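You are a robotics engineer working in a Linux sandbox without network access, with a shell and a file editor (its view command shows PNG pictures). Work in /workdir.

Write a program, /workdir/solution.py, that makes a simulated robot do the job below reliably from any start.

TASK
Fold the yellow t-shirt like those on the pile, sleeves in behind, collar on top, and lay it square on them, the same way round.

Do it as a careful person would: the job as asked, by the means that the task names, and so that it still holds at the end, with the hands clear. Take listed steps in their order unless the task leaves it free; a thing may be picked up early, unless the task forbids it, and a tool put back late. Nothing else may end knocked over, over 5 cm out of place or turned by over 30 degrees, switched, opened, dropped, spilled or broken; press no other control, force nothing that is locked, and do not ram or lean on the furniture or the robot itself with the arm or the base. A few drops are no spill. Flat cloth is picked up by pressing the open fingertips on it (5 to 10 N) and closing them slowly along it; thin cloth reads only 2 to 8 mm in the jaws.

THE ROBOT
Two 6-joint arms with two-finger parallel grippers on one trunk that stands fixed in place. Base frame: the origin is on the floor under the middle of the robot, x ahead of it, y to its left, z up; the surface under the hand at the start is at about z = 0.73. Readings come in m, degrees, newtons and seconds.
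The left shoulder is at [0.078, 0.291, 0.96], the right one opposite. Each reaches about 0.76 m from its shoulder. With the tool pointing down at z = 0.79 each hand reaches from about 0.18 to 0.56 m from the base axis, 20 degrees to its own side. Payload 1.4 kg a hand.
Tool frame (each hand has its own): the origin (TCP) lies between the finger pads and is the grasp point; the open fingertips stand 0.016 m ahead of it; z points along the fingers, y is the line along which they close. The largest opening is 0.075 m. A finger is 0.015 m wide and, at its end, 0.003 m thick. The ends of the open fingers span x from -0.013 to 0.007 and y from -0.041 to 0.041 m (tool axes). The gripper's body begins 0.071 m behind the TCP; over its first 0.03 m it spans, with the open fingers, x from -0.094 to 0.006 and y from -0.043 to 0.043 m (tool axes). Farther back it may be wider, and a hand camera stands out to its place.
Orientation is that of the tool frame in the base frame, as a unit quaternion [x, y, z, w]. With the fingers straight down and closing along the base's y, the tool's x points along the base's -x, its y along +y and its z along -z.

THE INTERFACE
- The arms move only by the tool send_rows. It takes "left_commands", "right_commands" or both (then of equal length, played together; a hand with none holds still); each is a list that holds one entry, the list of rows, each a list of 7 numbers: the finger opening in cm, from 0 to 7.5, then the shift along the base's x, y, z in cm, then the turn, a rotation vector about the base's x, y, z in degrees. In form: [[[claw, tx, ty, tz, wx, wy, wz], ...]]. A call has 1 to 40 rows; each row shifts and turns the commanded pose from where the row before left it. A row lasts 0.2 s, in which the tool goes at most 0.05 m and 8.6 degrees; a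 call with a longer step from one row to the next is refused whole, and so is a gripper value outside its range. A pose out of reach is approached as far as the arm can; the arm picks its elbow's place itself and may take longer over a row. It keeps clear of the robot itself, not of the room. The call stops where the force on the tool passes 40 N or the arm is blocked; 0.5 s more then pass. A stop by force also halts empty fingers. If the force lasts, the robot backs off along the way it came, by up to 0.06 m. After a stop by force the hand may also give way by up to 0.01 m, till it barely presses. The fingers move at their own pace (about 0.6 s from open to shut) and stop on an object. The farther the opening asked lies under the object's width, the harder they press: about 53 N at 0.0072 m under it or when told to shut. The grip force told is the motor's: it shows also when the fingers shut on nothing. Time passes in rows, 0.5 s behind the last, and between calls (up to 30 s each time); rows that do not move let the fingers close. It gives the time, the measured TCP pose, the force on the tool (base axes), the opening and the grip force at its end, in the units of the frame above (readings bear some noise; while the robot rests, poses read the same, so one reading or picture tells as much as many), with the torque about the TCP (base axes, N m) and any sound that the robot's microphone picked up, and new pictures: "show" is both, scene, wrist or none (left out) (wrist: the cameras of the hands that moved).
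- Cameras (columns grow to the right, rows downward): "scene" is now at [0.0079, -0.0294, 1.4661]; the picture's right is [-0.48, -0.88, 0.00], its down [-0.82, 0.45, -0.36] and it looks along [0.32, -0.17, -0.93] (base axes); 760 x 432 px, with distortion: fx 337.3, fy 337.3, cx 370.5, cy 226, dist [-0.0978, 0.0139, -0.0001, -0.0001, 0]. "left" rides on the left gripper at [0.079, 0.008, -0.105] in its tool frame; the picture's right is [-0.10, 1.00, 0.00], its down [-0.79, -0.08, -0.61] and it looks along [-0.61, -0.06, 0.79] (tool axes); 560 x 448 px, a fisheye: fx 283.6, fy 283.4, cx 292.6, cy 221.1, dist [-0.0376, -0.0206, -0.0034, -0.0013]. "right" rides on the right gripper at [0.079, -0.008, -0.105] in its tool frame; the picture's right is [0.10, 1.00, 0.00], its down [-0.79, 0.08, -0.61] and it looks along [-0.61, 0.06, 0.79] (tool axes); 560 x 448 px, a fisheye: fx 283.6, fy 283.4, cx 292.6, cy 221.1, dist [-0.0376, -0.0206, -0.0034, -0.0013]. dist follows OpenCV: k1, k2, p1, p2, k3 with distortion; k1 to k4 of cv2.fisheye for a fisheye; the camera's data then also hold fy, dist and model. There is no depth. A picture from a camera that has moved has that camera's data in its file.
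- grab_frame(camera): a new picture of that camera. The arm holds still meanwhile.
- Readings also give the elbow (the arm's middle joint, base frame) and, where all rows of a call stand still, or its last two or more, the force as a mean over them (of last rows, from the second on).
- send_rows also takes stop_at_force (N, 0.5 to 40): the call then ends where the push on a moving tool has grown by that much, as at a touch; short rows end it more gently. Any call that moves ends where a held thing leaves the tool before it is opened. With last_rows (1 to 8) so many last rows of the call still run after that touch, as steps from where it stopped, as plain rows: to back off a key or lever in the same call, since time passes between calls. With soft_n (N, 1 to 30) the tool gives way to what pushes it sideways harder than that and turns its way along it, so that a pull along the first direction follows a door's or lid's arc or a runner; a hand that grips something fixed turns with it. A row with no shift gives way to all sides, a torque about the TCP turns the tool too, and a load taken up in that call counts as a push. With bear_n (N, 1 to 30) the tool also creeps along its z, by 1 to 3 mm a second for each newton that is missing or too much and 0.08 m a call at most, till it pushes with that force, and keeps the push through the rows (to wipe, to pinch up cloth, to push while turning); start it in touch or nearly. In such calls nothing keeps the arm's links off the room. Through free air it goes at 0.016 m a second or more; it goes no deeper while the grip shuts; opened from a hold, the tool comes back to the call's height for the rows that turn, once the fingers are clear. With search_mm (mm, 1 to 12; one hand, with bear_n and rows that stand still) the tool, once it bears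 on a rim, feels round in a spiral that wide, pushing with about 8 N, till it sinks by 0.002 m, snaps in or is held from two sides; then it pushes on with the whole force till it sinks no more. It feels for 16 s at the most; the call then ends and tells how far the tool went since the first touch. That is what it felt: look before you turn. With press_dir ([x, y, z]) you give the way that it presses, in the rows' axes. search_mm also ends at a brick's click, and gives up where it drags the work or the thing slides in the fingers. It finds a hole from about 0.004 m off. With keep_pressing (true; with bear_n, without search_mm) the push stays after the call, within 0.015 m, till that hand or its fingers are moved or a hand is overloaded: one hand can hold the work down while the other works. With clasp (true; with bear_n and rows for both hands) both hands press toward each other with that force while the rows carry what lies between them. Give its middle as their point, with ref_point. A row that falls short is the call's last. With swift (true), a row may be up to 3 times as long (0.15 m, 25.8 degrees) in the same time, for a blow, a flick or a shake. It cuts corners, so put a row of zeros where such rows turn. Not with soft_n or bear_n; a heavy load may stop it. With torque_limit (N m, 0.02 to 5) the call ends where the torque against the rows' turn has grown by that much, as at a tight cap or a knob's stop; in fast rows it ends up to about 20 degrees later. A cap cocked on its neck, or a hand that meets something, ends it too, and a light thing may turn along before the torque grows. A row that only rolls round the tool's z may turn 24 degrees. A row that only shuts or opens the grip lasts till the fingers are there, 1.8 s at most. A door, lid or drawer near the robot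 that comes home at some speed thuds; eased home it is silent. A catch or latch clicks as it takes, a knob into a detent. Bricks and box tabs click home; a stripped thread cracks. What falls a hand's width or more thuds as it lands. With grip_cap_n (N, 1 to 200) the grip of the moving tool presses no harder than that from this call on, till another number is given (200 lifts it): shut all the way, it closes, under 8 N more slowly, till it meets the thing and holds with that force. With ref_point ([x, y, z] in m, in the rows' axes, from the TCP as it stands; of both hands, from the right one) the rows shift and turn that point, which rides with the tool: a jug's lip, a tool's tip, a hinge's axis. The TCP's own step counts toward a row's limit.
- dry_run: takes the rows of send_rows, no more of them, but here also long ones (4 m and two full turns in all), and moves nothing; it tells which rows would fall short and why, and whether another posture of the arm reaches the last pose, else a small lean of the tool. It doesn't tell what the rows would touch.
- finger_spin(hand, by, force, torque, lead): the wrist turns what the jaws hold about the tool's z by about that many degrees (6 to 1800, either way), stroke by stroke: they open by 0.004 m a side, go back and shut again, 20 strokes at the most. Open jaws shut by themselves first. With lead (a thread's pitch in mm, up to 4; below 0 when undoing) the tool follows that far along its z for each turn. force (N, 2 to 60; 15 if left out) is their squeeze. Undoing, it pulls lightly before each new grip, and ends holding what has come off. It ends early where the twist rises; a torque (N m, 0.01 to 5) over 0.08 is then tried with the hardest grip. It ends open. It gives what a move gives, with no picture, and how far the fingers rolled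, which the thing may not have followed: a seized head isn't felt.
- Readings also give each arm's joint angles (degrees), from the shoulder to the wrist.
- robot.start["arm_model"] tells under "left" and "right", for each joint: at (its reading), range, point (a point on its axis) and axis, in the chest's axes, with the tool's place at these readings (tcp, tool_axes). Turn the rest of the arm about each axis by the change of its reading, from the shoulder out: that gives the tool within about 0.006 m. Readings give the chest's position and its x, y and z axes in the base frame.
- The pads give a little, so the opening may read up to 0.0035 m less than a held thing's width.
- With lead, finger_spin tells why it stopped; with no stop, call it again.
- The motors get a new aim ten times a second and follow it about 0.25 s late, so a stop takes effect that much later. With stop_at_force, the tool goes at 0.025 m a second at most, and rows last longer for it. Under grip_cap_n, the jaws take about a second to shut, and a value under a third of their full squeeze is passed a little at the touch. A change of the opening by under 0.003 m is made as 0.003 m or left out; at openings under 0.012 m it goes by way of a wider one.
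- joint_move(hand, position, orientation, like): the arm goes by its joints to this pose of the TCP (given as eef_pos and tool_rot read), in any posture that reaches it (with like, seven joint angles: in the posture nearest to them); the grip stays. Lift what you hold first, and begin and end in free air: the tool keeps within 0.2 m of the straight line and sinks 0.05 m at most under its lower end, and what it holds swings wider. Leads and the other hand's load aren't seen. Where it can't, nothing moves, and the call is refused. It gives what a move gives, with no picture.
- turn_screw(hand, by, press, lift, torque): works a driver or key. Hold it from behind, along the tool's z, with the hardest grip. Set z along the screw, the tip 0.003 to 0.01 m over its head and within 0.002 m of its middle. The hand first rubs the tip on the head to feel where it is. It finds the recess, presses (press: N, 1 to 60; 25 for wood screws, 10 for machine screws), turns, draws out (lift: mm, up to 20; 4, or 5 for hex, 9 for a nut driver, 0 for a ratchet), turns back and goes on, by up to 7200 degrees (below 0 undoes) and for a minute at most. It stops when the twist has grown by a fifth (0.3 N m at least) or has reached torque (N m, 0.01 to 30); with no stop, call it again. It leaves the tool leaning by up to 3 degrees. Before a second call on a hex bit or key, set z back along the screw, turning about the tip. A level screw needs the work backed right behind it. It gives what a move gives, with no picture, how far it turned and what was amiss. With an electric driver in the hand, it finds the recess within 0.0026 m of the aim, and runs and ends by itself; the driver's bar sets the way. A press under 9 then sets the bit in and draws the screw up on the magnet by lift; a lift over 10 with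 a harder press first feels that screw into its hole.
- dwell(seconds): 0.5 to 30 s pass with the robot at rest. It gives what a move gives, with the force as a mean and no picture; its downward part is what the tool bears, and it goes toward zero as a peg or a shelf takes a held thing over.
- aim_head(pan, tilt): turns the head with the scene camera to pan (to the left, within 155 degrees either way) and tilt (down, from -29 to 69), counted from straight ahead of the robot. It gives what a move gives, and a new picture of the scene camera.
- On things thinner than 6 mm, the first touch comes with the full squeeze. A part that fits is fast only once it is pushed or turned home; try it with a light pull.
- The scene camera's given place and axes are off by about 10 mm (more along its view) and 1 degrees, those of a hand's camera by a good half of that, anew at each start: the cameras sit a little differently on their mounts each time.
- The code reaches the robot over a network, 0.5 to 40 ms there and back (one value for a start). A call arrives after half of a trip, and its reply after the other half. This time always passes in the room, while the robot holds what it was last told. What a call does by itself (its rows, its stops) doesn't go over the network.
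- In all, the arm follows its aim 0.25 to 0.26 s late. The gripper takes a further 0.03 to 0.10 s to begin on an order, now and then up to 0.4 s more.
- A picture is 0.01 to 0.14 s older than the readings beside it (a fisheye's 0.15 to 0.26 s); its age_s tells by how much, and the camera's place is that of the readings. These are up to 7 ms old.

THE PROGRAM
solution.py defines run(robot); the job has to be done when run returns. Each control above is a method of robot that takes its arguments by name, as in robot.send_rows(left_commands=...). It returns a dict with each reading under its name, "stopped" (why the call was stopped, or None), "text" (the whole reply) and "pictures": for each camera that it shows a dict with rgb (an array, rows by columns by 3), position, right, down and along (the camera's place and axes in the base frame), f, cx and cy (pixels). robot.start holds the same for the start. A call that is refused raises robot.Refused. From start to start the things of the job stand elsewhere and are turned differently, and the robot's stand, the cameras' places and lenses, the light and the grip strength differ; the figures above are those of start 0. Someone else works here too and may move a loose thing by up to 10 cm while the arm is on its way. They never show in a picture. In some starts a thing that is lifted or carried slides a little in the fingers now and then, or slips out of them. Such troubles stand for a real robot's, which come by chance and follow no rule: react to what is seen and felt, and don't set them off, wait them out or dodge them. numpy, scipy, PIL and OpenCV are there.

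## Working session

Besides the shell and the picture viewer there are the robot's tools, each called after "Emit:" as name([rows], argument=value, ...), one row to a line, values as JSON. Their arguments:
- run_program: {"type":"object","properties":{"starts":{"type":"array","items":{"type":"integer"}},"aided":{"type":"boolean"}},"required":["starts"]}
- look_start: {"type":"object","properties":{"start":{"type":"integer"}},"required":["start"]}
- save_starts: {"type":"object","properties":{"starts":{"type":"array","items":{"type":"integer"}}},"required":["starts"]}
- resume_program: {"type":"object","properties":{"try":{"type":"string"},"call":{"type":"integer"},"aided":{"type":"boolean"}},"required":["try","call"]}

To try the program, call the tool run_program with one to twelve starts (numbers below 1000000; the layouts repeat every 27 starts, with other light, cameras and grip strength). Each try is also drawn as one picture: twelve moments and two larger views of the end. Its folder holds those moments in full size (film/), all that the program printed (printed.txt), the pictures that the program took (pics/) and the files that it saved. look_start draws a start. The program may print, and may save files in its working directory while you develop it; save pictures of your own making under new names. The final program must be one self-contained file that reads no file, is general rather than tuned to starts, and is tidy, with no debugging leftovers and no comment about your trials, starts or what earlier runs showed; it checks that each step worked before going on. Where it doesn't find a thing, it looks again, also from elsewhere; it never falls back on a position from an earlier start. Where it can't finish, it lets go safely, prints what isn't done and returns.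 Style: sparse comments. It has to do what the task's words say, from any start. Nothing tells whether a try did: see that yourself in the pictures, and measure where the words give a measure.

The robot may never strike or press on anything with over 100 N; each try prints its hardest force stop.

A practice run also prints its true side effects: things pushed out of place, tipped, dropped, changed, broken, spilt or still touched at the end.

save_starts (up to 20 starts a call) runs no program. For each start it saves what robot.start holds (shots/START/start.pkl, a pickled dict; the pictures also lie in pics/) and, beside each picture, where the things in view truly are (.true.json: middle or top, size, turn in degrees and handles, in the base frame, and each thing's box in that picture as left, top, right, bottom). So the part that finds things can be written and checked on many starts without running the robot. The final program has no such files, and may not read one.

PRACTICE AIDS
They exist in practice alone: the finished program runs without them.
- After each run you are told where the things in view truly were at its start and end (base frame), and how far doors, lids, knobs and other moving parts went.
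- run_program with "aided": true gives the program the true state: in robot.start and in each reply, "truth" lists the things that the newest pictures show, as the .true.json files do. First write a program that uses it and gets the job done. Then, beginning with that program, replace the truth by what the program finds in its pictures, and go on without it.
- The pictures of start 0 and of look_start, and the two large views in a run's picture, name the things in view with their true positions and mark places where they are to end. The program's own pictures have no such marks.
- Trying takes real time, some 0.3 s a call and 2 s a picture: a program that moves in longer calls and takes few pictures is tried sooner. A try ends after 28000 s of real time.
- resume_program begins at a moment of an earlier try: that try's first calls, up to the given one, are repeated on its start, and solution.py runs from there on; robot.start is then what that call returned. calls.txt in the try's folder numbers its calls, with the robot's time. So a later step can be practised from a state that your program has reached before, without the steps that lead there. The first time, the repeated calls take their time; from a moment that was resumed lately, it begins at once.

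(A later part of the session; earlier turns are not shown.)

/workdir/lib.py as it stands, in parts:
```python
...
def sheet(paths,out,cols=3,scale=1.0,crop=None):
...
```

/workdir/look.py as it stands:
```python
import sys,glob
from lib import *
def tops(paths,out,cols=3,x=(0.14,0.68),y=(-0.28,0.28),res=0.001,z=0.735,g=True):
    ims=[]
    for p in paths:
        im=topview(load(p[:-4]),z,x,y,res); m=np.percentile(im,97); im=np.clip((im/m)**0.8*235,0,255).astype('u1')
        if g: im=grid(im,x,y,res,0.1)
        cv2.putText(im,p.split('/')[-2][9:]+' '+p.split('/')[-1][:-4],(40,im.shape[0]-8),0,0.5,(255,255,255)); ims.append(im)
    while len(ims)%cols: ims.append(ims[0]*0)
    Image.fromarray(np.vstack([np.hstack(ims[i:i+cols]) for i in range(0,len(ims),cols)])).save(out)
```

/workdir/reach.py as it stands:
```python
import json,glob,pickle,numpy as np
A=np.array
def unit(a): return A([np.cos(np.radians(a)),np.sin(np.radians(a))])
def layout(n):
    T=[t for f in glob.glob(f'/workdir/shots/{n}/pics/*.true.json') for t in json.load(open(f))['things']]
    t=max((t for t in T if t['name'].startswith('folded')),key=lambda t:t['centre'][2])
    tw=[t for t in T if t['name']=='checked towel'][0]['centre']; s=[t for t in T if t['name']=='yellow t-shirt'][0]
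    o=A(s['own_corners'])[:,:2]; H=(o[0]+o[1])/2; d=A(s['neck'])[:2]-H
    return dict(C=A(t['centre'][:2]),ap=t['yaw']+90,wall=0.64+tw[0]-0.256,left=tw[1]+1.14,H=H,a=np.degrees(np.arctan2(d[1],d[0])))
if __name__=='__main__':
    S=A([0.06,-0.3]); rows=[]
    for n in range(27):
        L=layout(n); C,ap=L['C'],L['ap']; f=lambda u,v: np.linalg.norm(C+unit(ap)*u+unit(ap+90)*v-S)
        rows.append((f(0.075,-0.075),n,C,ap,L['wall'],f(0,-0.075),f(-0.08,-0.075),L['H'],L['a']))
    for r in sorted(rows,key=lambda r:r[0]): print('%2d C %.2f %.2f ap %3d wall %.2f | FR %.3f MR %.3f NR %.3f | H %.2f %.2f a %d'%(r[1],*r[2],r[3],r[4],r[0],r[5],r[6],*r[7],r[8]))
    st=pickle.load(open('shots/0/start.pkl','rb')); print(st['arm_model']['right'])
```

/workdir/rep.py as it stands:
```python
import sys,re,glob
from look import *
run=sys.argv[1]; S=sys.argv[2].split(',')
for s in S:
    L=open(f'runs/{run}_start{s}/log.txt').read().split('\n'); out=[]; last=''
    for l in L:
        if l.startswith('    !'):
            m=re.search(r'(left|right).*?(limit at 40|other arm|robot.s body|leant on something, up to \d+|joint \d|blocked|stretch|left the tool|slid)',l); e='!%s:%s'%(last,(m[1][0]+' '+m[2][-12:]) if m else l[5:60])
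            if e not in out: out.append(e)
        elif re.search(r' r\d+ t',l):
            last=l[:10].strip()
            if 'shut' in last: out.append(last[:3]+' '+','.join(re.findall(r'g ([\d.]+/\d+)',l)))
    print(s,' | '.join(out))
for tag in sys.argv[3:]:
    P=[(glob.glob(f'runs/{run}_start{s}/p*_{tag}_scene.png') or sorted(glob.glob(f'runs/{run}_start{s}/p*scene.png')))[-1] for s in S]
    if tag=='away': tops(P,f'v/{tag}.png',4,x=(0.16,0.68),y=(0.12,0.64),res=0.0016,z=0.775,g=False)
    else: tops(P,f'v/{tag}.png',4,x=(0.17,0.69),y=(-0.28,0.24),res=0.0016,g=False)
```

View /workdir/start0/pics/000_scene.png

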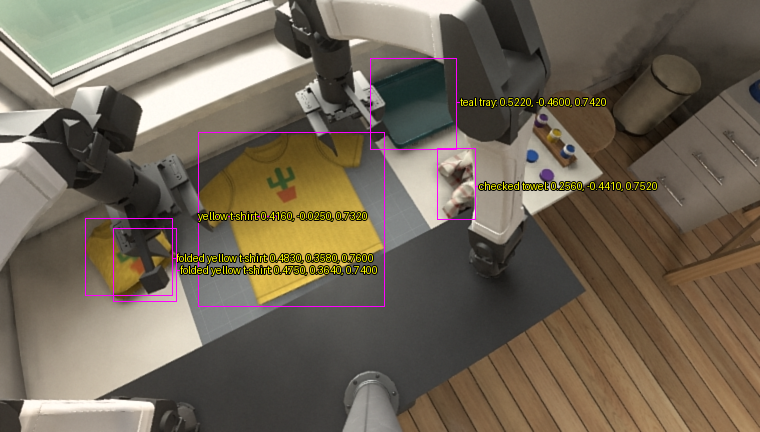

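Emit:
run_program(starts=[10,3,19,8,16,7,20,5,9,18,14,21], aided=true)

```text
start 10: the program ran to its end; ended at 81 s after 27 calls; force stops 0; side effects: none; picture: runs/016_start10/film.png
truly, at the start (base frame, m): yellow t-shirt middle [0.411, -0.02, 0.732], its own corners (two of the hem, then the upper outer ends) [[0.209, 0.135, 0.732], [0.202, -0.166, 0.732], [0.506, -0.253, 0.733], [0.517, 0.208, 0.733]], the middle of its top edge [0.591, -0.024, 0.732], 100% lying open; checked towel middle [0.256, -0.441, 0.752], its own corners [[0.225, -0.335, 0.731], [0.184, -0.404, 0.731], [0.321, -0.559, 0.731], [0.336, -0.385, 0.737]], 22% lying open; folded yellow t-shirt middle [0.394, 0.407, 0.76], turned -96.0 degrees; folded yellow t-shirt middle [0.388, 0.412, 0.74], turned -99.0 degrees; teal tray middle [0.522, -0.46, 0.742], turned -90.0 degrees
truly, at the end (base frame, m): yellow t-shirt middle [0.367, 0.291, 0.763], its own corners (two of the hem, then the upper outer ends) [[0.253, 0.353, 0.759], [0.431, 0.307, 0.794], [0.395, 0.381, 0.781], [0.321, 0.172, 0.734]], the middle of its top edge [0.371, 0.234, 0.751], 23% lying open; folded yellow t-shirt middle [0.396, 0.413, 0.76], turned -92.0 degrees; folded yellow t-shirt middle [0.388, 0.413, 0.74], turned -98.0 degrees

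start 3: the program ran to its end; ended at 82 s after 24 calls; force stops 0; side effects: none; picture: runs/016_start3/film.png
truly, at the start (base frame, m): yellow t-shirt middle [0.403, -0.061, 0.732], its own corners (two of the hem, then the upper outer ends) [[0.194, 0.084, 0.732], [0.202, -0.217, 0.732], [0.51, -0.288, 0.733], [0.497, 0.172, 0.733]], the middle of its top edge [0.583, -0.056, 0.732], 100% lying open; folded yellow t-shirt middle [0.376, 0.347, 0.76], turned -85.0 degrees; checked towel middle [0.256, -0.441, 0.752], its own corners [[0.225, -0.335, 0.731], [0.184, -0.404, 0.731], [0.321, -0.559, 0.731], [0.336, -0.385, 0.737]], 22% lying open; folded yellow t-shirt middle [0.37, 0.352, 0.74], turned -88.0 degrees; teal tray middle [0.522, -0.46, 0.742], turned -90.0 degrees
truly, at the end (base frame, m): yellow t-shirt middle [0.334, 0.356, 0.782], its own corners (two of the hem, then the upper outer ends) [[0.426, 0.468, 0.76], [0.378, 0.309, 0.79], [0.264, 0.296, 0.731], [0.303, 0.444, 0.76]], the middle of its top edge [0.368, 0.416, 0.819], 36% lying open; checked towel middle [0.256, -0.441, 0.752], its own corners [[0.225, -0.335, 0.731], [0.184, -0.404, 0.731], [0.321, -0.559, 0.731], [0.336, -0.385, 0.737]], 22% lying open; folded yellow t-shirt middle [0.376, 0.347, 0.76], turned -85.0 degrees; folded yellow t-shirt middle [0.37, 0.352, 0.74], turned -88.0 degrees
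truly, parts that move: second window handle turns from 0 (shut) to 90 (open) degrees: 0 at the start, 0 to 0 on the way, 0 at the end; door lever turns from 0 (shut) to 40 (open) degrees: -0 at the start, -0 to -0 on the way, -0 at the end

start 19: the program ran to its end; ended at 87 s after 29 calls; force stops 0; side effects: none; picture: runs/016_start19/film.png
truly, at the start (base frame, m): yellow t-shirt middle [0.409, 0.01, 0.732], its own corners (two of the hem, then the upper outer ends) [[0.198, 0.152, 0.732], [0.21, -0.149, 0.732], [0.519, -0.216, 0.733], [0.501, 0.244, 0.733]], the middle of its top edge [0.589, 0.017, 0.732], 100% lying open; checked towel middle [0.256, -0.441, 0.752], its own corners [[0.225, -0.335, 0.731], [0.184, -0.404, 0.731], [0.321, -0.559, 0.731], [0.336, -0.385, 0.737]], 22% lying open; folded yellow t-shirt middle [0.468, 0.353, 0.76], turned -84.0 degrees; folded yellow t-shirt middle [0.462, 0.359, 0.74], turned -86.0 degrees
truly, at the end (base frame, m): yellow t-shirt middle [0.46, 0.356, 0.784], its own corners (two of the hem, then the upper outer ends) [[0.561, 0.362, 0.772], [0.519, 0.272, 0.794], [0.423, 0.22, 0.731], [0.507, 0.419, 0.772]], the middle of its top edge [0.504, 0.374, 0.793], 29% lying open; folded yellow t-shirt middle [0.468, 0.353, 0.76], turned -84.0 degrees; folded yellow t-shirt middle [0.462, 0.359, 0.74], turned -86.0 degrees
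truly, parts that move: second window handle turns from 0 (shut) to 90 (open) degrees: 0 at the start, 0 to 0 on the way, 0 at the end

start 8: the program ran to its end; ended at 91 s after 29 calls; force stops 1, the hardest at 40 N; side effects: none; picture: runs/016_start8/film.png
truly, at the start (base frame, m): yellow t-shirt middle [0.425, 0.026, 0.732], its own corners (two of the hem, then the upper outer ends) [[0.216, 0.171, 0.732], [0.224, -0.13, 0.732], [0.532, -0.201, 0.733], [0.519, 0.259, 0.733]], the middle of its top edge [0.605, 0.031, 0.732], 100% lying open; folded yellow t-shirt middle [0.388, 0.383, 0.76], turned -67.0 degrees; folded yellow t-shirt middle [0.38, 0.389, 0.74], turned -70.0 degrees; checked towel middle [0.256, -0.441, 0.752], its own corners [[0.225, -0.335, 0.731], [0.184, -0.404, 0.731], [0.321, -0.559, 0.731], [0.336, -0.385, 0.737]], 22% lying open; teal tray middle [0.522, -0.46, 0.742], turned -90.0 degrees
truly, at the end (base frame, m): yellow t-shirt middle [0.353, 0.34, 0.771], its own corners (two of the hem, then the upper outer ends) [[0.346, 0.243, 0.732], [0.464, 0.268, 0.736], [0.392, 0.187, 0.735], [0.263, 0.445, 0.777]], the middle of its top edge [0.427, 0.383, 0.785], 36% lying open; checked towel middle [0.256, -0.441, 0.752], its own corners [[0.225, -0.335, 0.731], [0.184, -0.404, 0.731], [0.321, -0.559, 0.731], [0.336, -0.385, 0.737]], 22% lying open; folded yellow t-shirt middle [0.388, 0.383, 0.76], turned -67.0 degrees; folded yellow t-shirt middle [0.38, 0.389, 0.74], turned -70.0 degrees; teal tray middle [0.522, -0.46, 0.742], turned -90.0 degrees

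start 16: the program ran to its end; ended at 88 s after 26 calls; force stops 1, the hardest at 40 N; side effects: none; picture: runs/016_start16/film.png
truly, at the start (base frame, m): yellow t-shirt middle [0.466, -0.034, 0.732], its own corners (two of the hem, then the upper outer ends) [[0.271, 0.129, 0.732], [0.251, -0.171, 0.732], [0.551, -0.271, 0.733], [0.582, 0.188, 0.733]], the middle of its top edge [0.646, -0.047, 0.732], 100% lying open; folded yellow t-shirt middle [0.321, 0.321, 0.76], turned -82.0 degrees; folded yellow t-shirt middle [0.314, 0.328, 0.74], turned -85.0 degrees; checked towel middle [0.306, -0.491, 0.752], its own corners [[0.275, -0.385, 0.731], [0.234, -0.454, 0.731], [0.371, -0.609, 0.731], [0.386, -0.435, 0.737]], 22% lying open
truly, at the end (base frame, m): yellow t-shirt middle [0.278, 0.358, 0.781], its own corners (two of the hem, then the upper outer ends) [[0.399, 0.369, 0.805], [0.204, 0.435, 0.742], [0.251, 0.268, 0.772], [0.307, 0.338, 0.772]], the middle of its top edge [0.306, 0.437, 0.749], 26% lying open; folded yellow t-shirt middle [0.321, 0.321, 0.76], turned -82.0 degrees; folded yellow t-shirt middle [0.314, 0.328, 0.74], turned -85.0 degrees; checked towel middle [0.306, -0.491, 0.752], its own corners [[0.275, -0.385, 0.731], [0.234, -0.454, 0.731], [0.371, -0.609, 0.731], [0.386, -0.435, 0.737]], 22% lying open
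truly, parts that move: door lever turns from 0 (shut) to 40 (open) degrees: -0 at the start, -0 to -0 on the way, -0 at the end

start 7: the program ran to its end; ended at 82 s after 26 calls; force stops 0; side effects: none; picture: runs/016_start7/film.png
truly, at the start (base frame, m): yellow t-shirt middle [0.492, -0.072, 0.732], its own corners (two of the hem, then the upper outer ends) [[0.271, 0.054, 0.732], [0.306, -0.245, 0.732], [0.619, -0.289, 0.733], [0.565, 0.169, 0.733]], the middle of its top edge [0.671, -0.051, 0.732], 100% lying open; checked towel middle [0.356, -0.492, 0.752], its own corners [[0.325, -0.385, 0.731], [0.284, -0.454, 0.731], [0.421, -0.609, 0.731], [0.436, -0.435, 0.737]], 22% lying open; folded yellow t-shirt middle [0.512, 0.317, 0.76], turned -104.0 degrees; folded yellow t-shirt middle [0.505, 0.323, 0.74], turned -107.0 degrees
truly, at the end (base frame, m): yellow t-shirt middle [0.5, 0.344, 0.775], its own corners (two of the hem, then the upper outer ends) [[0.625, 0.4, 0.735], [0.57, 0.2, 0.769], [0.392, 0.263, 0.789], [0.498, 0.49, 0.731]], the middle of its top edge [0.586, 0.316, 0.79], 39% lying open; folded yellow t-shirt middle [0.512, 0.317, 0.76], turned -104.0 degrees; folded yellow t-shirt middle [0.505, 0.323, 0.74], turned -107.0 degrees

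start 20: the program ran to its end; ended at 81 s after 24 calls; force stops 1, the hardest at 40 N; side effects: none; picture: runs/016_start20/film.png
truly, at the start (base frame, m): yellow t-shirt middle [0.406, -0.05, 0.732], its own corners (two of the hem, then the upper outer ends) [[0.213, 0.116, 0.732], [0.19, -0.184, 0.732], [0.489, -0.287, 0.733], [0.524, 0.172, 0.733]], the middle of its top edge [0.585, -0.063, 0.732], 100% lying open; folded yellow t-shirt middle [0.316, 0.335, 0.76], turned -79.0 degrees; folded yellow t-shirt middle [0.309, 0.341, 0.74], turned -81.0 degrees; checked towel middle [0.256, -0.491, 0.752], its own corners [[0.225, -0.385, 0.731], [0.184, -0.454, 0.731], [0.321, -0.609, 0.731], [0.336, -0.435, 0.737]], 22% lying open
truly, at the end (base frame, m): yellow t-shirt middle [0.286, 0.345, 0.776], its own corners (two of the hem, then the upper outer ends) [[0.329, 0.426, 0.772], [0.415, 0.269, 0.778], [0.299, 0.204, 0.731], [0.186, 0.467, 0.738]], the middle of its top edge [0.342, 0.366, 0.79], 37% lying open; folded yellow t-shirt middle [0.316, 0.335, 0.76], turned -79.0 degrees; folded yellow t-shirt middle [0.309, 0.341, 0.74], turned -81.0 degrees; checked towel middle [0.256, -0.491, 0.752], its own corners [[0.225, -0.385, 0.731], [0.184, -0.454, 0.731], [0.321, -0.609, 0.731], [0.336, -0.435, 0.737]], 22% lying open
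truly, parts that move: door lever turns from 0 (shut) to 40 (open) degrees: -0 at the start, -0 to -0 on the way, -0 at the end

start 5: the program ran to its end; ended at 86 s after 26 calls; force stops 1, the hardest at 40 N; side effects: none; picture: runs/016_start5/film.png
truly, at the start (base frame, m): yellow t-shirt middle [0.382, -0.122, 0.732], its own corners (two of the hem, then the upper outer ends) [[0.17, 0.019, 0.732], [0.184, -0.282, 0.732], [0.493, -0.347, 0.733], [0.472, 0.113, 0.733]], the middle of its top edge [0.562, -0.113, 0.732], 100% lying open; folded yellow t-shirt middle [0.356, 0.284, 0.76], turned -103.0 degrees; folded yellow t-shirt middle [0.349, 0.29, 0.74], turned -106.0 degrees; checked towel middle [0.307, -0.541, 0.752], its own corners [[0.275, -0.435, 0.731], [0.234, -0.504, 0.731], [0.371, -0.658, 0.731], [0.386, -0.485, 0.737]], 22% lying open
truly, at the end (base frame, m): yellow t-shirt middle [0.315, 0.223, 0.775], its own corners (two of the hem, then the upper outer ends) [[0.388, 0.301, 0.775], [0.244, 0.274, 0.749], [0.366, 0.175, 0.785], [0.319, 0.221, 0.791]], the middle of its top edge [0.248, 0.087, 0.741], 30% lying open; folded yellow t-shirt middle [0.356, 0.284, 0.76], turned -103.0 degrees; folded yellow t-shirt middle [0.349, 0.29, 0.74], turned -106.0 degrees
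truly, parts that move: door lever turns from 0 (shut) to 40 (open) degrees: -0 at the start, -0 to -0 on the way, -0 at the end

start 9: the program ran to its end; ended at 83 s after 27 calls; force stops 1, the hardest at 40 N; side effects: none; picture: runs/016_start9/film.png
truly, at the start (base frame, m): yellow t-shirt middle [0.455, -0.098, 0.732], its own corners (two of the hem, then the upper outer ends) [[0.229, 0.019, 0.732], [0.275, -0.279, 0.732], [0.59, -0.31, 0.733], [0.519, 0.145, 0.733]], the middle of its top edge [0.633, -0.071, 0.732], 100% lying open; folded yellow t-shirt middle [0.529, 0.25, 0.76], turned -74.0 degrees; folded yellow t-shirt middle [0.521, 0.256, 0.74], turned -77.0 degrees; checked towel middle [0.306, -0.541, 0.752], its own corners [[0.275, -0.435, 0.731], [0.234, -0.504, 0.731], [0.371, -0.659, 0.731], [0.386, -0.485, 0.737]], 22% lying open
truly, at the end (base frame, m): yellow t-shirt middle [0.497, 0.164, 0.779], its own corners (two of the hem, then the upper outer ends) [[0.409, 0.153, 0.777], [0.625, 0.163, 0.775], [0.524, 0.083, 0.742], [0.393, 0.056, 0.746]], the middle of its top edge [0.528, 0.179, 0.811], 25% lying open; door lever middle [0.039, 0.622, 1.021], turned to -0.0 degrees (shut 0.0, open 40.0); folded yellow t-shirt middle [0.529, 0.25, 0.76], turned -74.0 degrees; folded yellow t-shirt middle [0.521, 0.256, 0.74], turned -77.0 degrees
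truly, parts that move: door lever turns from 0 (shut) to 40 (open) degrees: -0 at the start, -0 to -0 on the way, -0 at the end

start 18: the program ran to its end; ended at 84 s after 26 calls; force stops 1, the hardest at 40 N; side effects: none; picture: runs/016_start18/film.png
truly, at the start (base frame, m): yellow t-shirt middle [0.462, -0.008, 0.732], its own corners (two of the hem, then the upper outer ends) [[0.252, 0.137, 0.732], [0.261, -0.164, 0.732], [0.569, -0.235, 0.733], [0.556, 0.225, 0.733]], the middle of its top edge [0.642, -0.003, 0.732], 100% lying open; folded yellow t-shirt middle [0.346, 0.38, 0.76], turned -74.0 degrees; folded yellow t-shirt middle [0.339, 0.387, 0.74], turned -77.0 degrees; checked towel middle [0.307, -0.441, 0.752], its own corners [[0.275, -0.335, 0.731], [0.234, -0.404, 0.731], [0.371, -0.558, 0.731], [0.386, -0.385, 0.737]], 22% lying open
truly, at the end (base frame, m): yellow t-shirt middle [0.338, 0.298, 0.779], its own corners (two of the hem, then the upper outer ends) [[0.278, 0.249, 0.772], [0.465, 0.265, 0.743], [0.334, 0.207, 0.731], [0.23, 0.244, 0.74]], the middle of its top edge [0.386, 0.317, 0.786], 24% lying open; checked towel middle [0.307, -0.441, 0.752], its own corners [[0.275, -0.335, 0.731], [0.234, -0.404, 0.731], [0.371, -0.558, 0.731], [0.386, -0.385, 0.737]], 22% lying open; folded yellow t-shirt middle [0.346, 0.38, 0.76], turned -74.0 degrees; folded yellow t-shirt middle [0.339, 0.387, 0.74], turned -77.0 degrees

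start 14: the program ran to its end; ended at 84 s after 24 calls; force stops 1, the hardest at 40 N; side effects: none; picture: runs/016_start14/film.png
truly, at the start (base frame, m): yellow t-shirt middle [0.385, -0.056, 0.732], its own corners (two of the hem, then the upper outer ends) [[0.176, 0.089, 0.732], [0.184, -0.212, 0.732], [0.492, -0.284, 0.733], [0.48, 0.177, 0.733]], the middle of its top edge [0.565, -0.051, 0.732], 100% lying open; checked towel middle [0.306, -0.441, 0.752], its own corners [[0.275, -0.335, 0.731], [0.234, -0.404, 0.731], [0.371, -0.559, 0.731], [0.386, -0.385, 0.737]], 22% lying open; folded yellow t-shirt middle [0.381, 0.391, 0.76], turned -115.0 degrees; folded yellow t-shirt middle [0.373, 0.398, 0.74], turned -118.0 degrees; teal tray middle [0.572, -0.46, 0.742], turned -90.0 degrees
truly, at the end (base frame, m): yellow t-shirt middle [0.36, 0.403, 0.78], its own corners (two of the hem, then the upper outer ends) [[0.505, 0.436, 0.772], [0.414, 0.274, 0.777], [0.25, 0.296, 0.731], [0.391, 0.532, 0.731]], the middle of its top edge [0.38, 0.385, 0.813], 38% lying open; checked towel middle [0.306, -0.441, 0.752], its own corners [[0.275, -0.335, 0.731], [0.234, -0.404, 0.731], [0.371, -0.559, 0.731], [0.386, -0.385, 0.737]], 22% lying open; folded yellow t-shirt middle [0.381, 0.391, 0.76], turned -115.0 degrees; folded yellow t-shirt middle [0.373, 0.398, 0.74], turned -118.0 degrees
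truly, parts that move: door lever turns from 0 (shut) to 40 (open) degrees: -0 at the start, -0 to -0 on the way, -0 at the end

start 21: the program ran to its end; ended at 93 s after 28 calls; force stops 1, the hardest at 48 N; side effects: none; picture: runs/016_start21/film.png
truly, at the start (base frame, m): yellow t-shirt middle [0.4, -0.119, 0.732], its own corners (two of the hem, then the upper outer ends) [[0.227, 0.068, 0.732], [0.17, -0.228, 0.733], [0.455, -0.364, 0.733], [0.543, 0.088, 0.733]], the middle of its top edge [0.576, -0.154, 0.732], 100% lying open; folded yellow t-shirt middle [0.376, 0.265, 0.76], turned -63.0 degrees; folded yellow t-shirt middle [0.367, 0.268, 0.74], turned -66.0 degrees; checked towel middle [0.256, -0.541, 0.752], its own corners [[0.225, -0.435, 0.731], [0.184, -0.504, 0.731], [0.321, -0.659, 0.731], [0.336, -0.485, 0.737]], 22% lying open
truly, at the end (base frame, m): yellow t-shirt middle [0.306, 0.312, 0.778], its own corners (two of the hem, then the upper outer ends) [[0.386, 0.429, 0.733], [0.244, 0.287, 0.798], [0.202, 0.259, 0.75], [0.214, 0.318, 0.758]], the middle of its top edge [0.372, 0.342, 0.791], 25% lying open; door lever middle [-0.011, 0.622, 1.021], turned to -0.0 degrees (shut 0.0, open 40.0); folded yellow t-shirt middle [0.376, 0.265, 0.76], turned -63.0 degrees; folded yellow t-shirt middle [0.367, 0.268, 0.74], turned -66.0 degrees
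truly, parts that move: door lever turns from 0 (shut) to 40 (open) degrees: -0 at the start, -0 to -0 on the way, -0 at the end
```

```bash
cd /workdir && python3 rep.py 016 10,3,19,8,16,7,20,5,9,18,14,21 op1_park op2_park op3_park away
```

```text
10 op1 2.4/6,3.5/12 | op2 3.8/13 | op3 3.2/24 | op4 0.0/37,4.6/54 | !op4 free:l joint 4 | !away:l joint 4
3 op1 3.6/10,3.6/9 | op2 3.6/53 | op3 4.0/10 | op4 4.0/15,2.6/9
19 op1 1.9/56,4.1/12 | op1 2.4/7 | op2 4.1/17 | op3 4.1/18 | op4 5.8/56,4.1/56 | !away:l joint 4
8 op1 4.5/10,2.2/57 | op2 0.0/44 | op2 3.4/7 | op3 3.4/11 | op4 13.0/0,12.6/1 | !op4 shut:r limit at 40
16 op1 3.7/16,1.7/56 | op1 3.7/17 | op2 3.7/15 | op3 3.1/56 | op4 37.6/0,38.1/0 | !op4 shut:r limit at 40 | !away:l ng, up to 31 | !away:l blocked
7 op1 3.4/18,3.5/18 | op2 1.4/2 | op2 4.2/8 | op3 4.2/54 | op4 5.1/54,4.3/14 | !away:l joint 4
20 op1 2.4/12,3.7/9 | op2 4.1/54 | op3 3.1/17 | op4 36.4/0,36.0/0 | !op4 shut:l limit at 40 | !away:l ng, up to 25 | !away:l blocked
5 op1 3.2/12,1.6/59 | op1 3.2/12 | op2 4.4/19 | op3 3.6/16 | op4 36.0/0,36.4/0 | !op4 shut:l limit at 40 | !away:l ng, up to 29 | !away:l blocked
9 op1 3.8/6,3.4/8 | op2 6.5/24 | op3 4.2/11 | op4 41.0/0,43.3/0 | !op4 shut:r limit at 40 | !away:l ng, up to 24 | !away:l blocked
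18 op1 1.6/59,3.9/14 | op1 3.4/13 | op2 4.0/59 | op3 5.0/13 | op4 33.1/0,28.6/0 | !op4 shut:l limit at 40
14 op1 2.9/34,4.0/13 | op2 3.2/14 | op3 3.6/13 | op4 4.0/17,4.7/18 | !op4 shut:l limit at 40
21 op1 4.2/8,3.9/6 | op2 4.3/7 | op3 0.0/38 | op3 1.3/50 | op3 5.0/6 | op4 4.5/49,4.1/0 | !op4 shut: stopped in row 14 (right hand): the force on the tool  | !away:l ng, up to 18 | !away:l blocked
```

View /workdir/v/op1_park.png

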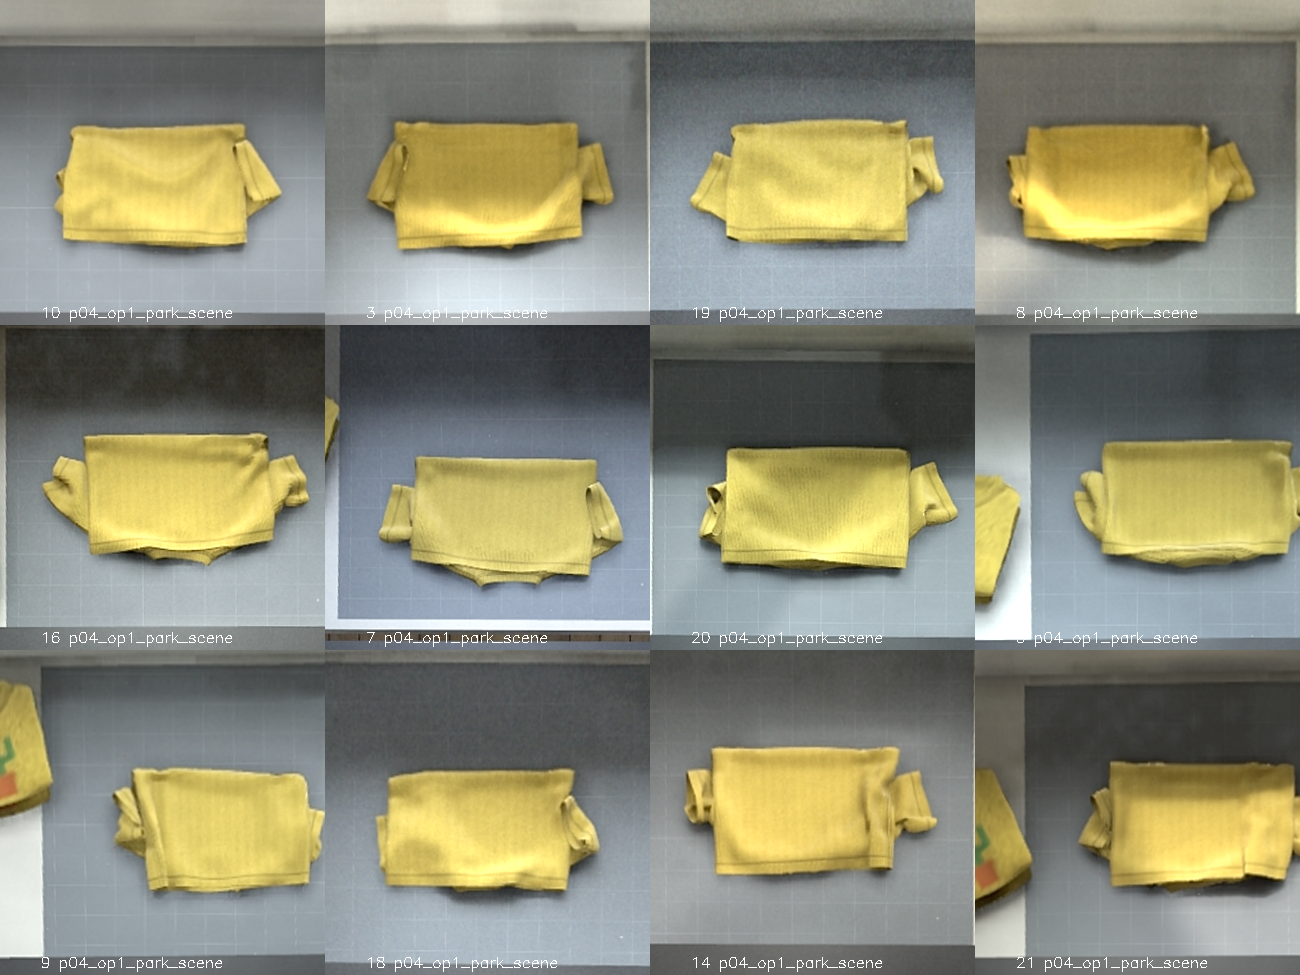

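View /workdir/v/op3_park.png

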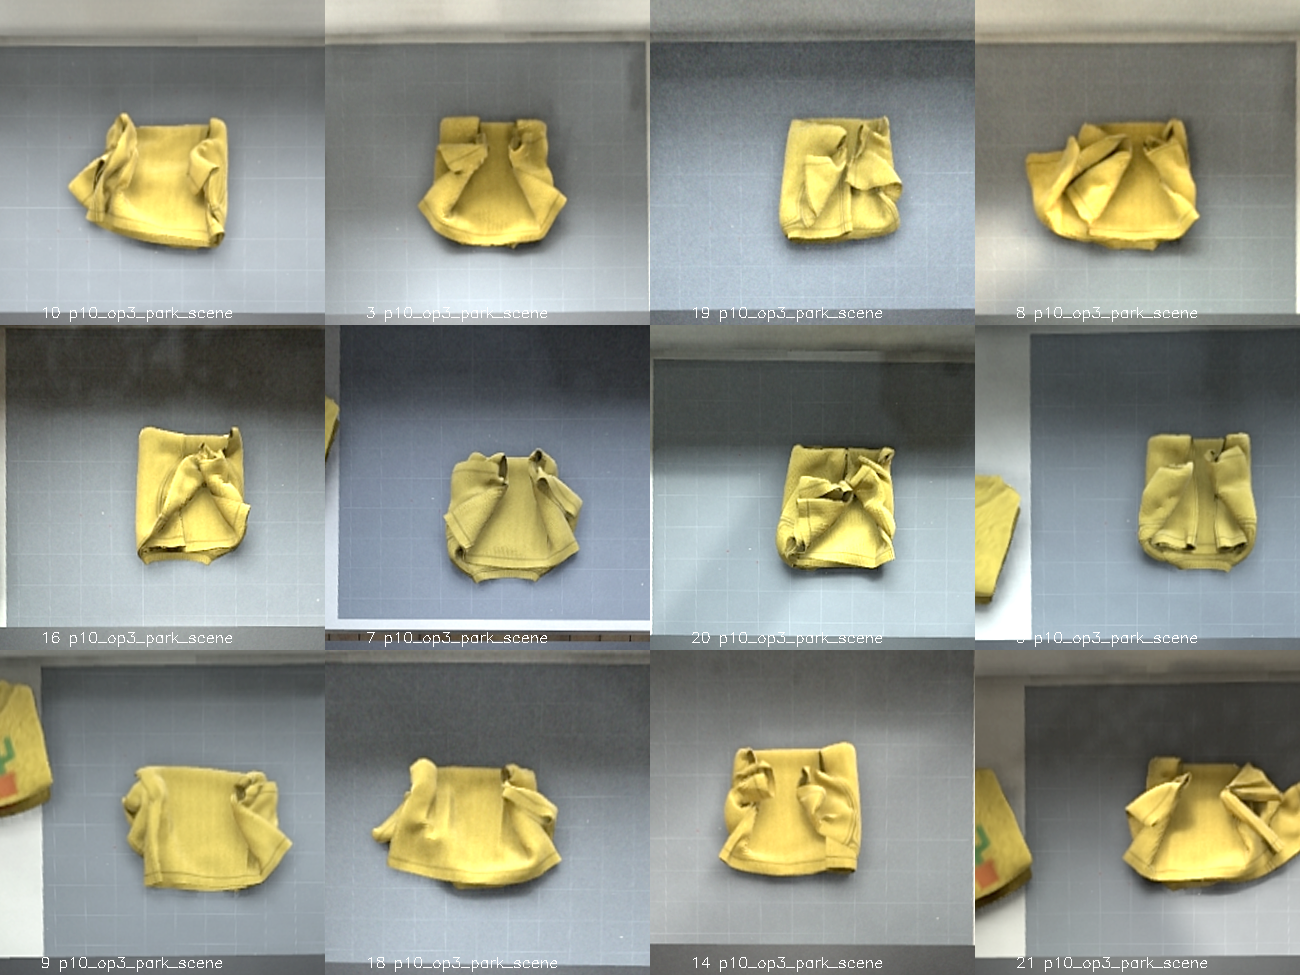

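View /workdir/v/away.png

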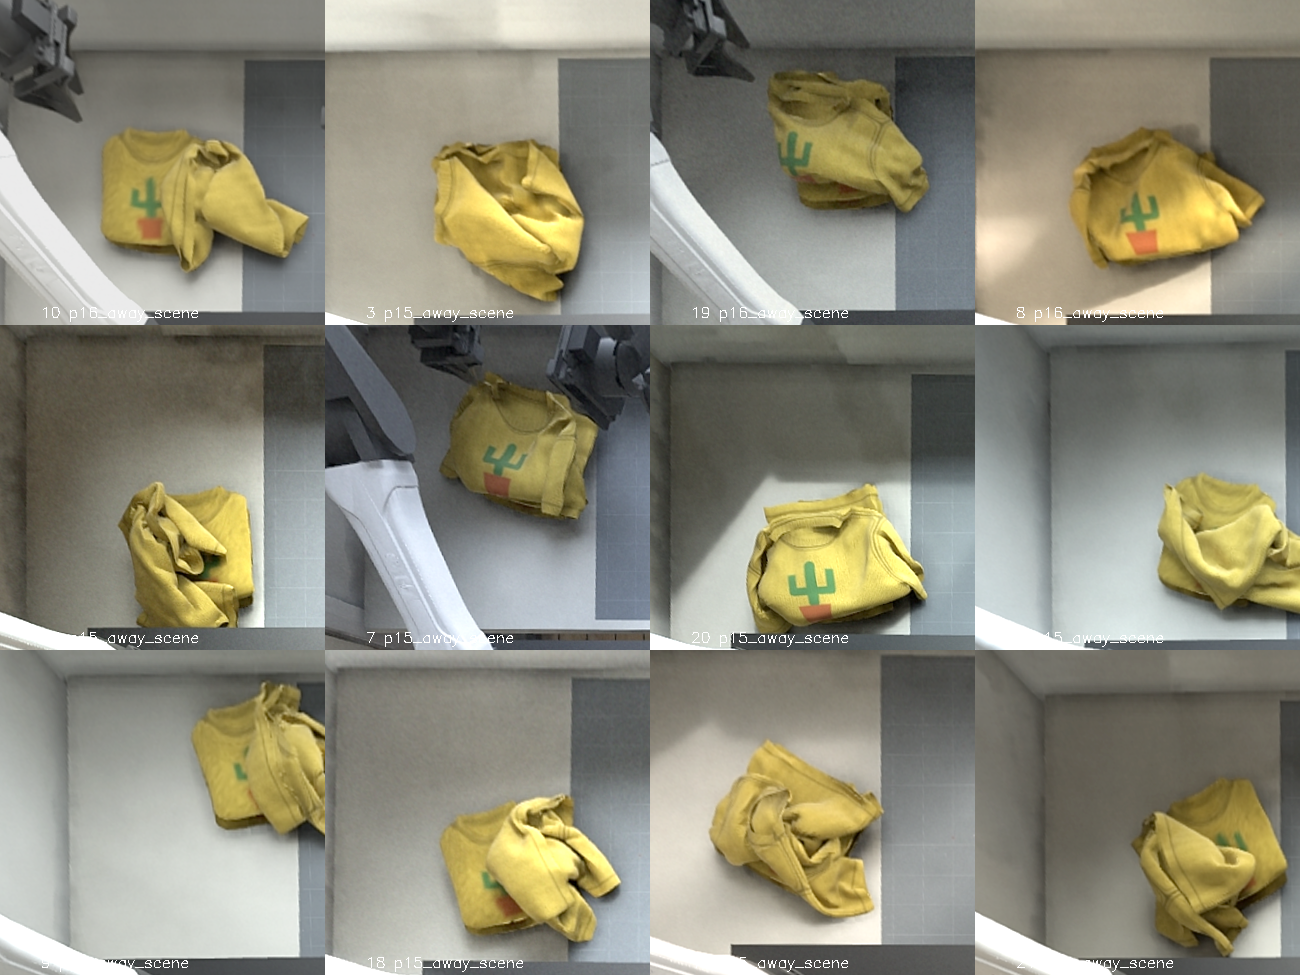

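```bash
cd /workdir && ls runs | tr '\n' ' '; echo; ls runs/012*; cat runs/012*/log.txt | cut -c1-220; grep -h -A2 'op4 over\|op4 shut' runs/016_start{16,20,9,7}/log.txt | cut -c1-260; python3 reach.py | head -27; cat look.py
```

```text
002_start1 004_start8 005_start8 006_start10 006_start19 006_start26 008_start10 008_start118 008_start145 008_start172 008_start199 008_start37 008_start64 008_start91 009_start0 009_start10 009_start13 009_start14 009_start19 009_start20 009_start25 009_start26 009_start3 009_start37 009_start64 009_start8 010_start10 010_start14 010_start15 010_start16 010_start18 010_start19 010_start2 010_start20 010_start26 010_start3 010_start7 010_start8 011_start1 011_start2 011_start3 011_start4 012_start14 013_start14 014_start2 015_start10 015_start14 015_start16 015_start18 015_start19 015_start20 015_start21 015_start3 015_start5 015_start7 015_start8 015_start9 016_start10 016_start14 016_start16 016_start18 016_start19 016_start20 016_start21 016_start3 016_start5 016_start7 016_start8 016_start9 
calls.txt
film
film.png
log.txt
p01_op3_over_left.json
p01_op3_over_left.png
p01_op3_over_right.json
p01_op3_over_right.png
p02_op3_up_left.json
p02_op3_up_left.png
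p02_op3_up_right.json
p02_op3_up_right.png
p02_op3_up_scene.json
p02_op3_up_scene.png
p03_op3_above_left.json
p03_op3_above_left.png
p03_op3_above_right.json
p03_op3_above_right.png
p03_op3_above_scene.json
p03_op3_above_scene.png
p04_op3_half_left.json
p04_op3_half_left.png
p04_op3_half_right.json
p04_op3_half_right.png
p04_op3_half_scene.json
p04_op3_half_scene.png
p05_op3_down_left.json
p05_op3_down_left.png
p05_op3_down_right.json
p05_op3_down_right.png
p05_op3_down_scene.json
p05_op3_down_scene.png
p06_away_scene.json
p06_away_scene.png
pics
printed.txt
solution.py
strip [ 0.551 -0.021  0.73 ] 1.2538797799796917 [[ 0.182 -0.105  0.747]
 [ 0.544 -0.11   0.747]
 [ 0.536  0.072  0.745]
 [ 0.18   0.06   0.732]]
op3 over   r6 t46.3 | l 0.518 0.064 0.758 (-14 35 0) e[2 3 8] Fz 1 g 39.2/0 | r 0.517 -0.105 0.758 (16 35 0) e[-3 -1  8] Fz 2 g 40.7/0
op3 shut   r41 t49.9 | l 0.526 0.047 0.742 (-13 44 -1) e[ 38 -12  47] Fz 9 g 4.3/13 | r 0.523 -0.091 0.738 (16 43 1) e[29 10 41] Fz 8 g 3.6/10
op3 up     r107 t54.7 | l 0.422 0.048 1.146 (-24 69 0) e[ 4  1 -6] Fz -4 g 4.0/13 | r 0.417 -0.092 1.144 (23 68 0) e[-4 -2 -8] Fz -3 g 3.6/9
op3 above  r166 t60.3 | l 0.474 0.425 1.151 (-11 70 0) e[0 2 3] Fz 0 g 4.0/12 | r 0.411 0.294 1.154 (29 94 0) e[-5 -5  6] Fz -1 g 3.6/9
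op3 half   r213 t65.0 | l 0.330 0.495 0.972 (-2 53 0) e[6 3 9] Fz 1 g 4.0/12 | r 0.263 0.365 0.976 (36 75 3) e[-3 -4 13] Fz 0 g 3.6/9
op3 down   r270 t70.0 | l 0.461 0.430 0.799 (-8 45 0) e[-4  3  3] Fz 1 g 4.0/13 | r 0.398 0.302 0.803 (29 62 0) e[-8 -2  7] Fz 1 g 3.6/9
op3 free   r300 t73.4 | l 0.469 0.441 0.829 (-7 45 0) e[-2  0 -7] Fz -1 g 34.9/0 | r 0.395 0.289 0.830 (29 62 0) e[-5 -1 -6] Fz -1 g 34.6/0
away       r304 t76.6 | l 0.204 0.580 1.001 (43 21 0) e[4 0 1] Fz -2 g 34.9/0 | r 0.297 -0.099 0.959 (20 20 0) e[-3  1 -1] Fz 1 g 34.6/0
    [[0.424, 0.269, 0.782], [0.493, 0.419, 0.781], [0.299, 0.498, 0.778], [0.244, 0.318, 0.781]] [[0.441, 0.463, 0.764], [0.321, 0.238, 0.732], [0.367, 0.358, 0.776], [0.396, 0.486, 0.781]] [0.471, 0.352, 0.772] 0.807
op4 over   r543 t65.7 | l 0.324 -0.001 0.772 (-90 27 11) e[-1  4  2] Fz 2 g 47.9/0 | r 0.329 -0.140 0.774 (89 28 -12) e[4 1 4] Fz 1 g 46.7/0
op4 shut   r560 t67.7 | l 0.332 -0.013 0.744 (-88 33 16) e[  6 -26  38] Fz 2 g 37.6/0 | r 0.315 -0.144 0.735 (89 29 -13) e[-6  9 19] Fz 3 g 38.1/0
    ! stopped in row 6 (right hand): the force on the tool passed its limit at 40 N (the readings are from after the stop); the commanded pose is now the measured one
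short [0. 0. 0.]
--
op4 over   r407 t58.6 | l 0.314 -0.002 0.772 (-90 28 11) e[-4  4  1] Fz 1 g 54.7/0 | r 0.321 -0.120 0.774 (90 29 -12) e[3 2 4] Fz 2 g 55.1/0
op4 shut   r433 t61.2 | l 0.309 0.002 0.728 (-89 31 13) e[-16 -11  22] Fz 2 g 36.4/0 | r 0.304 -0.124 0.740 (89 32 -11) e[-15  13  25] Fz 7 g 36.0/0
    ! stopped in row 8 (left hand): the force on the tool passed its limit at 40 N (the readings are from after the stop); the commanded pose is now the measured one
short [0. 0. 0.]
--
op4 over   r426 t58.0 | l 0.333 -0.032 0.773 (-90 27 11) e[-1  4  3] Fz 1 g 47.9/0 | r 0.339 -0.173 0.773 (90 28 -12) e[ 5 -1  3] Fz 2 g 47.5/0
op4 shut   r443 t59.9 | l 0.338 -0.042 0.748 (-89 32 14) e[  3 -26  45] Fz 2 g 41.0/0 | r 0.325 -0.175 0.734 (89 28 -12) e[-5  5 17] Fz 1 g 43.3/0
    ! stopped in row 5 (right hand): the force on the tool passed its limit at 40 N (the readings are from after the stop); the commanded pose is now the measured one
short [0.00496684 0.00462023 0.        ]
--
op4 over   r427 t62.4 | l 0.332 0.012 0.772 (-89 27 11) e[-2  3  2] Fz 2 g 48.5/0 | r 0.338 -0.127 0.773 (90 28 -12) e[4 0 3] Fz 2 g 46.7/0
op4 shut   r463 t65.8 | l 0.349 0.004 0.729 (-89 32 15) e[ 14 -22  23] Fz 9 g 5.1/54 | r 0.345 -0.122 0.733 (90 31 -15) e[15 18 18] Fz 11 g 4.3/14
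short [0. 0. 0.]
op4 up     r519 t69.7 | l 0.448 0.008 0.967 (-89 27 0) e[ 0 -1  4] Fz -3 g 5.0/54 | r 0.447 -0.126 0.962 (89 27 0) e[ 0  1 -1] Fz -3 g 4.0/12
 5 C 0.36 0.28 ap -13 wall 0.69 | FR 0.607 MR 0.582 NR 0.566 | H 0.18 -0.13 a 2
 4 C 0.35 0.29 ap   8 wall 0.64 | FR 0.647 MR 0.597 NR 0.551 | H 0.20 -0.08 a -2
16 C 0.32 0.32 ap   8 wall 0.69 | FR 0.656 MR 0.610 NR 0.569 | H 0.26 -0.02 a -3
20 C 0.32 0.34 ap  11 wall 0.64 | FR 0.671 MR 0.623 NR 0.579 | H 0.20 -0.03 a -4
21 C 0.38 0.27 ap  27 wall 0.64 | FR 0.676 MR 0.609 NR 0.539 | H 0.20 -0.08 a -11
14 C 0.38 0.39 ap -25 wall 0.69 | FR 0.691 MR 0.687 NR 0.692 | H 0.18 -0.06 a 1
23 C 0.40 0.34 ap  -2 wall 0.64 | FR 0.691 MR 0.652 NR 0.617 | H 0.22 -0.08 a 4
 3 C 0.38 0.35 ap   5 wall 0.64 | FR 0.702 MR 0.657 NR 0.615 | H 0.20 -0.07 a 1
11 C 0.42 0.31 ap  15 wall 0.69 | FR 0.721 MR 0.662 NR 0.602 | H 0.18 -0.06 a 2
13 C 0.39 0.43 ap -31 wall 0.69 | FR 0.726 MR 0.732 NR 0.746 | H 0.18 -0.04 a 0
26 C 0.27 0.43 ap   7 wall 0.64 | FR 0.727 MR 0.691 NR 0.660 | H 0.20 -0.01 a 0
 7 C 0.51 0.32 ap -14 wall 0.74 | FR 0.730 MR 0.696 NR 0.667 | H 0.29 -0.10 a 6
18 C 0.35 0.38 ap  16 wall 0.69 | FR 0.734 MR 0.681 NR 0.629 | H 0.26 -0.01 a 1
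 1 C 0.50 0.36 ap -27 wall 0.74 | FR 0.735 MR 0.722 NR 0.716 | H 0.27 -0.05 a -10
10 C 0.39 0.41 ap  -6 wall 0.64 | FR 0.742 MR 0.712 NR 0.687 | H 0.21 -0.02 a -1
25 C 0.33 0.46 ap -12 wall 0.64 | FR 0.751 MR 0.736 NR 0.729 | H 0.19 -0.00 a 9
 9 C 0.53 0.25 ap  16 wall 0.69 | FR 0.751 MR 0.684 NR 0.615 | H 0.25 -0.13 a 8
19 C 0.47 0.35 ap   6 wall 0.64 | FR 0.764 MR 0.712 NR 0.662 | H 0.20 0.00 a 2
 8 C 0.39 0.38 ap  23 wall 0.64 | FR 0.772 MR 0.710 NR 0.648 | H 0.22 0.02 a 1
 2 C 0.35 0.45 ap   7 wall 0.69 | FR 0.777 MR 0.736 NR 0.699 | H 0.23 -0.02 a 11
22 C 0.51 0.27 ap  32 wall 0.74 | FR 0.781 MR 0.708 NR 0.631 | H 0.29 -0.11 a -4
 0 C 0.48 0.36 ap  16 wall 0.64 | FR 0.796 MR 0.735 NR 0.673 | H 0.21 -0.02 a -2
15 C 0.36 0.47 ap   2 wall 0.74 | FR 0.800 MR 0.764 NR 0.733 | H 0.26 0.09 a 0
 6 C 0.41 0.45 ap   6 wall 0.64 | FR 0.808 MR 0.763 NR 0.722 | H 0.18 0.03 a -1
12 C 0.41 0.51 ap -20 wall 0.64 | FR 0.817 MR 0.808 NR 0.807 | H 0.20 0.04 a 2
17 C 0.49 0.47 ap -10 wall 0.74 | FR 0.843 MR 0.813 NR 0.788 | H 0.27 0.06 a 3
24 C 0.55 0.47 ap   2 wall 0.69 | FR 0.899 MR 0.852 NR 0.806 | H 0.22 0.09 a -8
import sys,glob
from lib import *
def tops(paths,out,cols=3,x=(0.14,0.68),y=(-0.28,0.28),res=0.001,z=0.735,g=True):
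    ims=[]
    for p in paths:
        im=topview(load(p[:-4]),z,x,y,res); m=np.percentile(im,97); im=np.clip((im/m)**0.8*235,0,255).astype('u1')
        if g: im=grid(im,x,y,res,0.1)
        cv2.putText(im,p.split('/')[-2][9:]+' '+p.split('/')[-1][:-4],(40,im.shape[0]-8),0,0.5,(255,255,255)); ims.append(im)
    while len(ims)%cols: ims.append(ims[0]*0)
    Image.fromarray(np.vstack([np.hstack(ims[i:i+cols]) for i in range(0,len(ims),cols)])).save(out)
```

```bash
cd /workdir && python3 -c "
from lib import *
d='runs/012_start14/'
sheet([d+x for x in ['p02_op3_up_scene.png','p03_op3_above_scene.png','p04_op3_half_scene.png','p06_away_scene.png']],'v/a.png',2,1.0)
sheet(['runs/016_start%d/%s'%(s,sorted(__import__('glob').glob('runs/016_start%d/p*op4_%s_left.png'%(s,t)))[0].split('/')[-1]) for s in (7,19,16) for t in ('over','shut','up')],'v/b.png',3,0.85)
"
```

```text
(no output)
```

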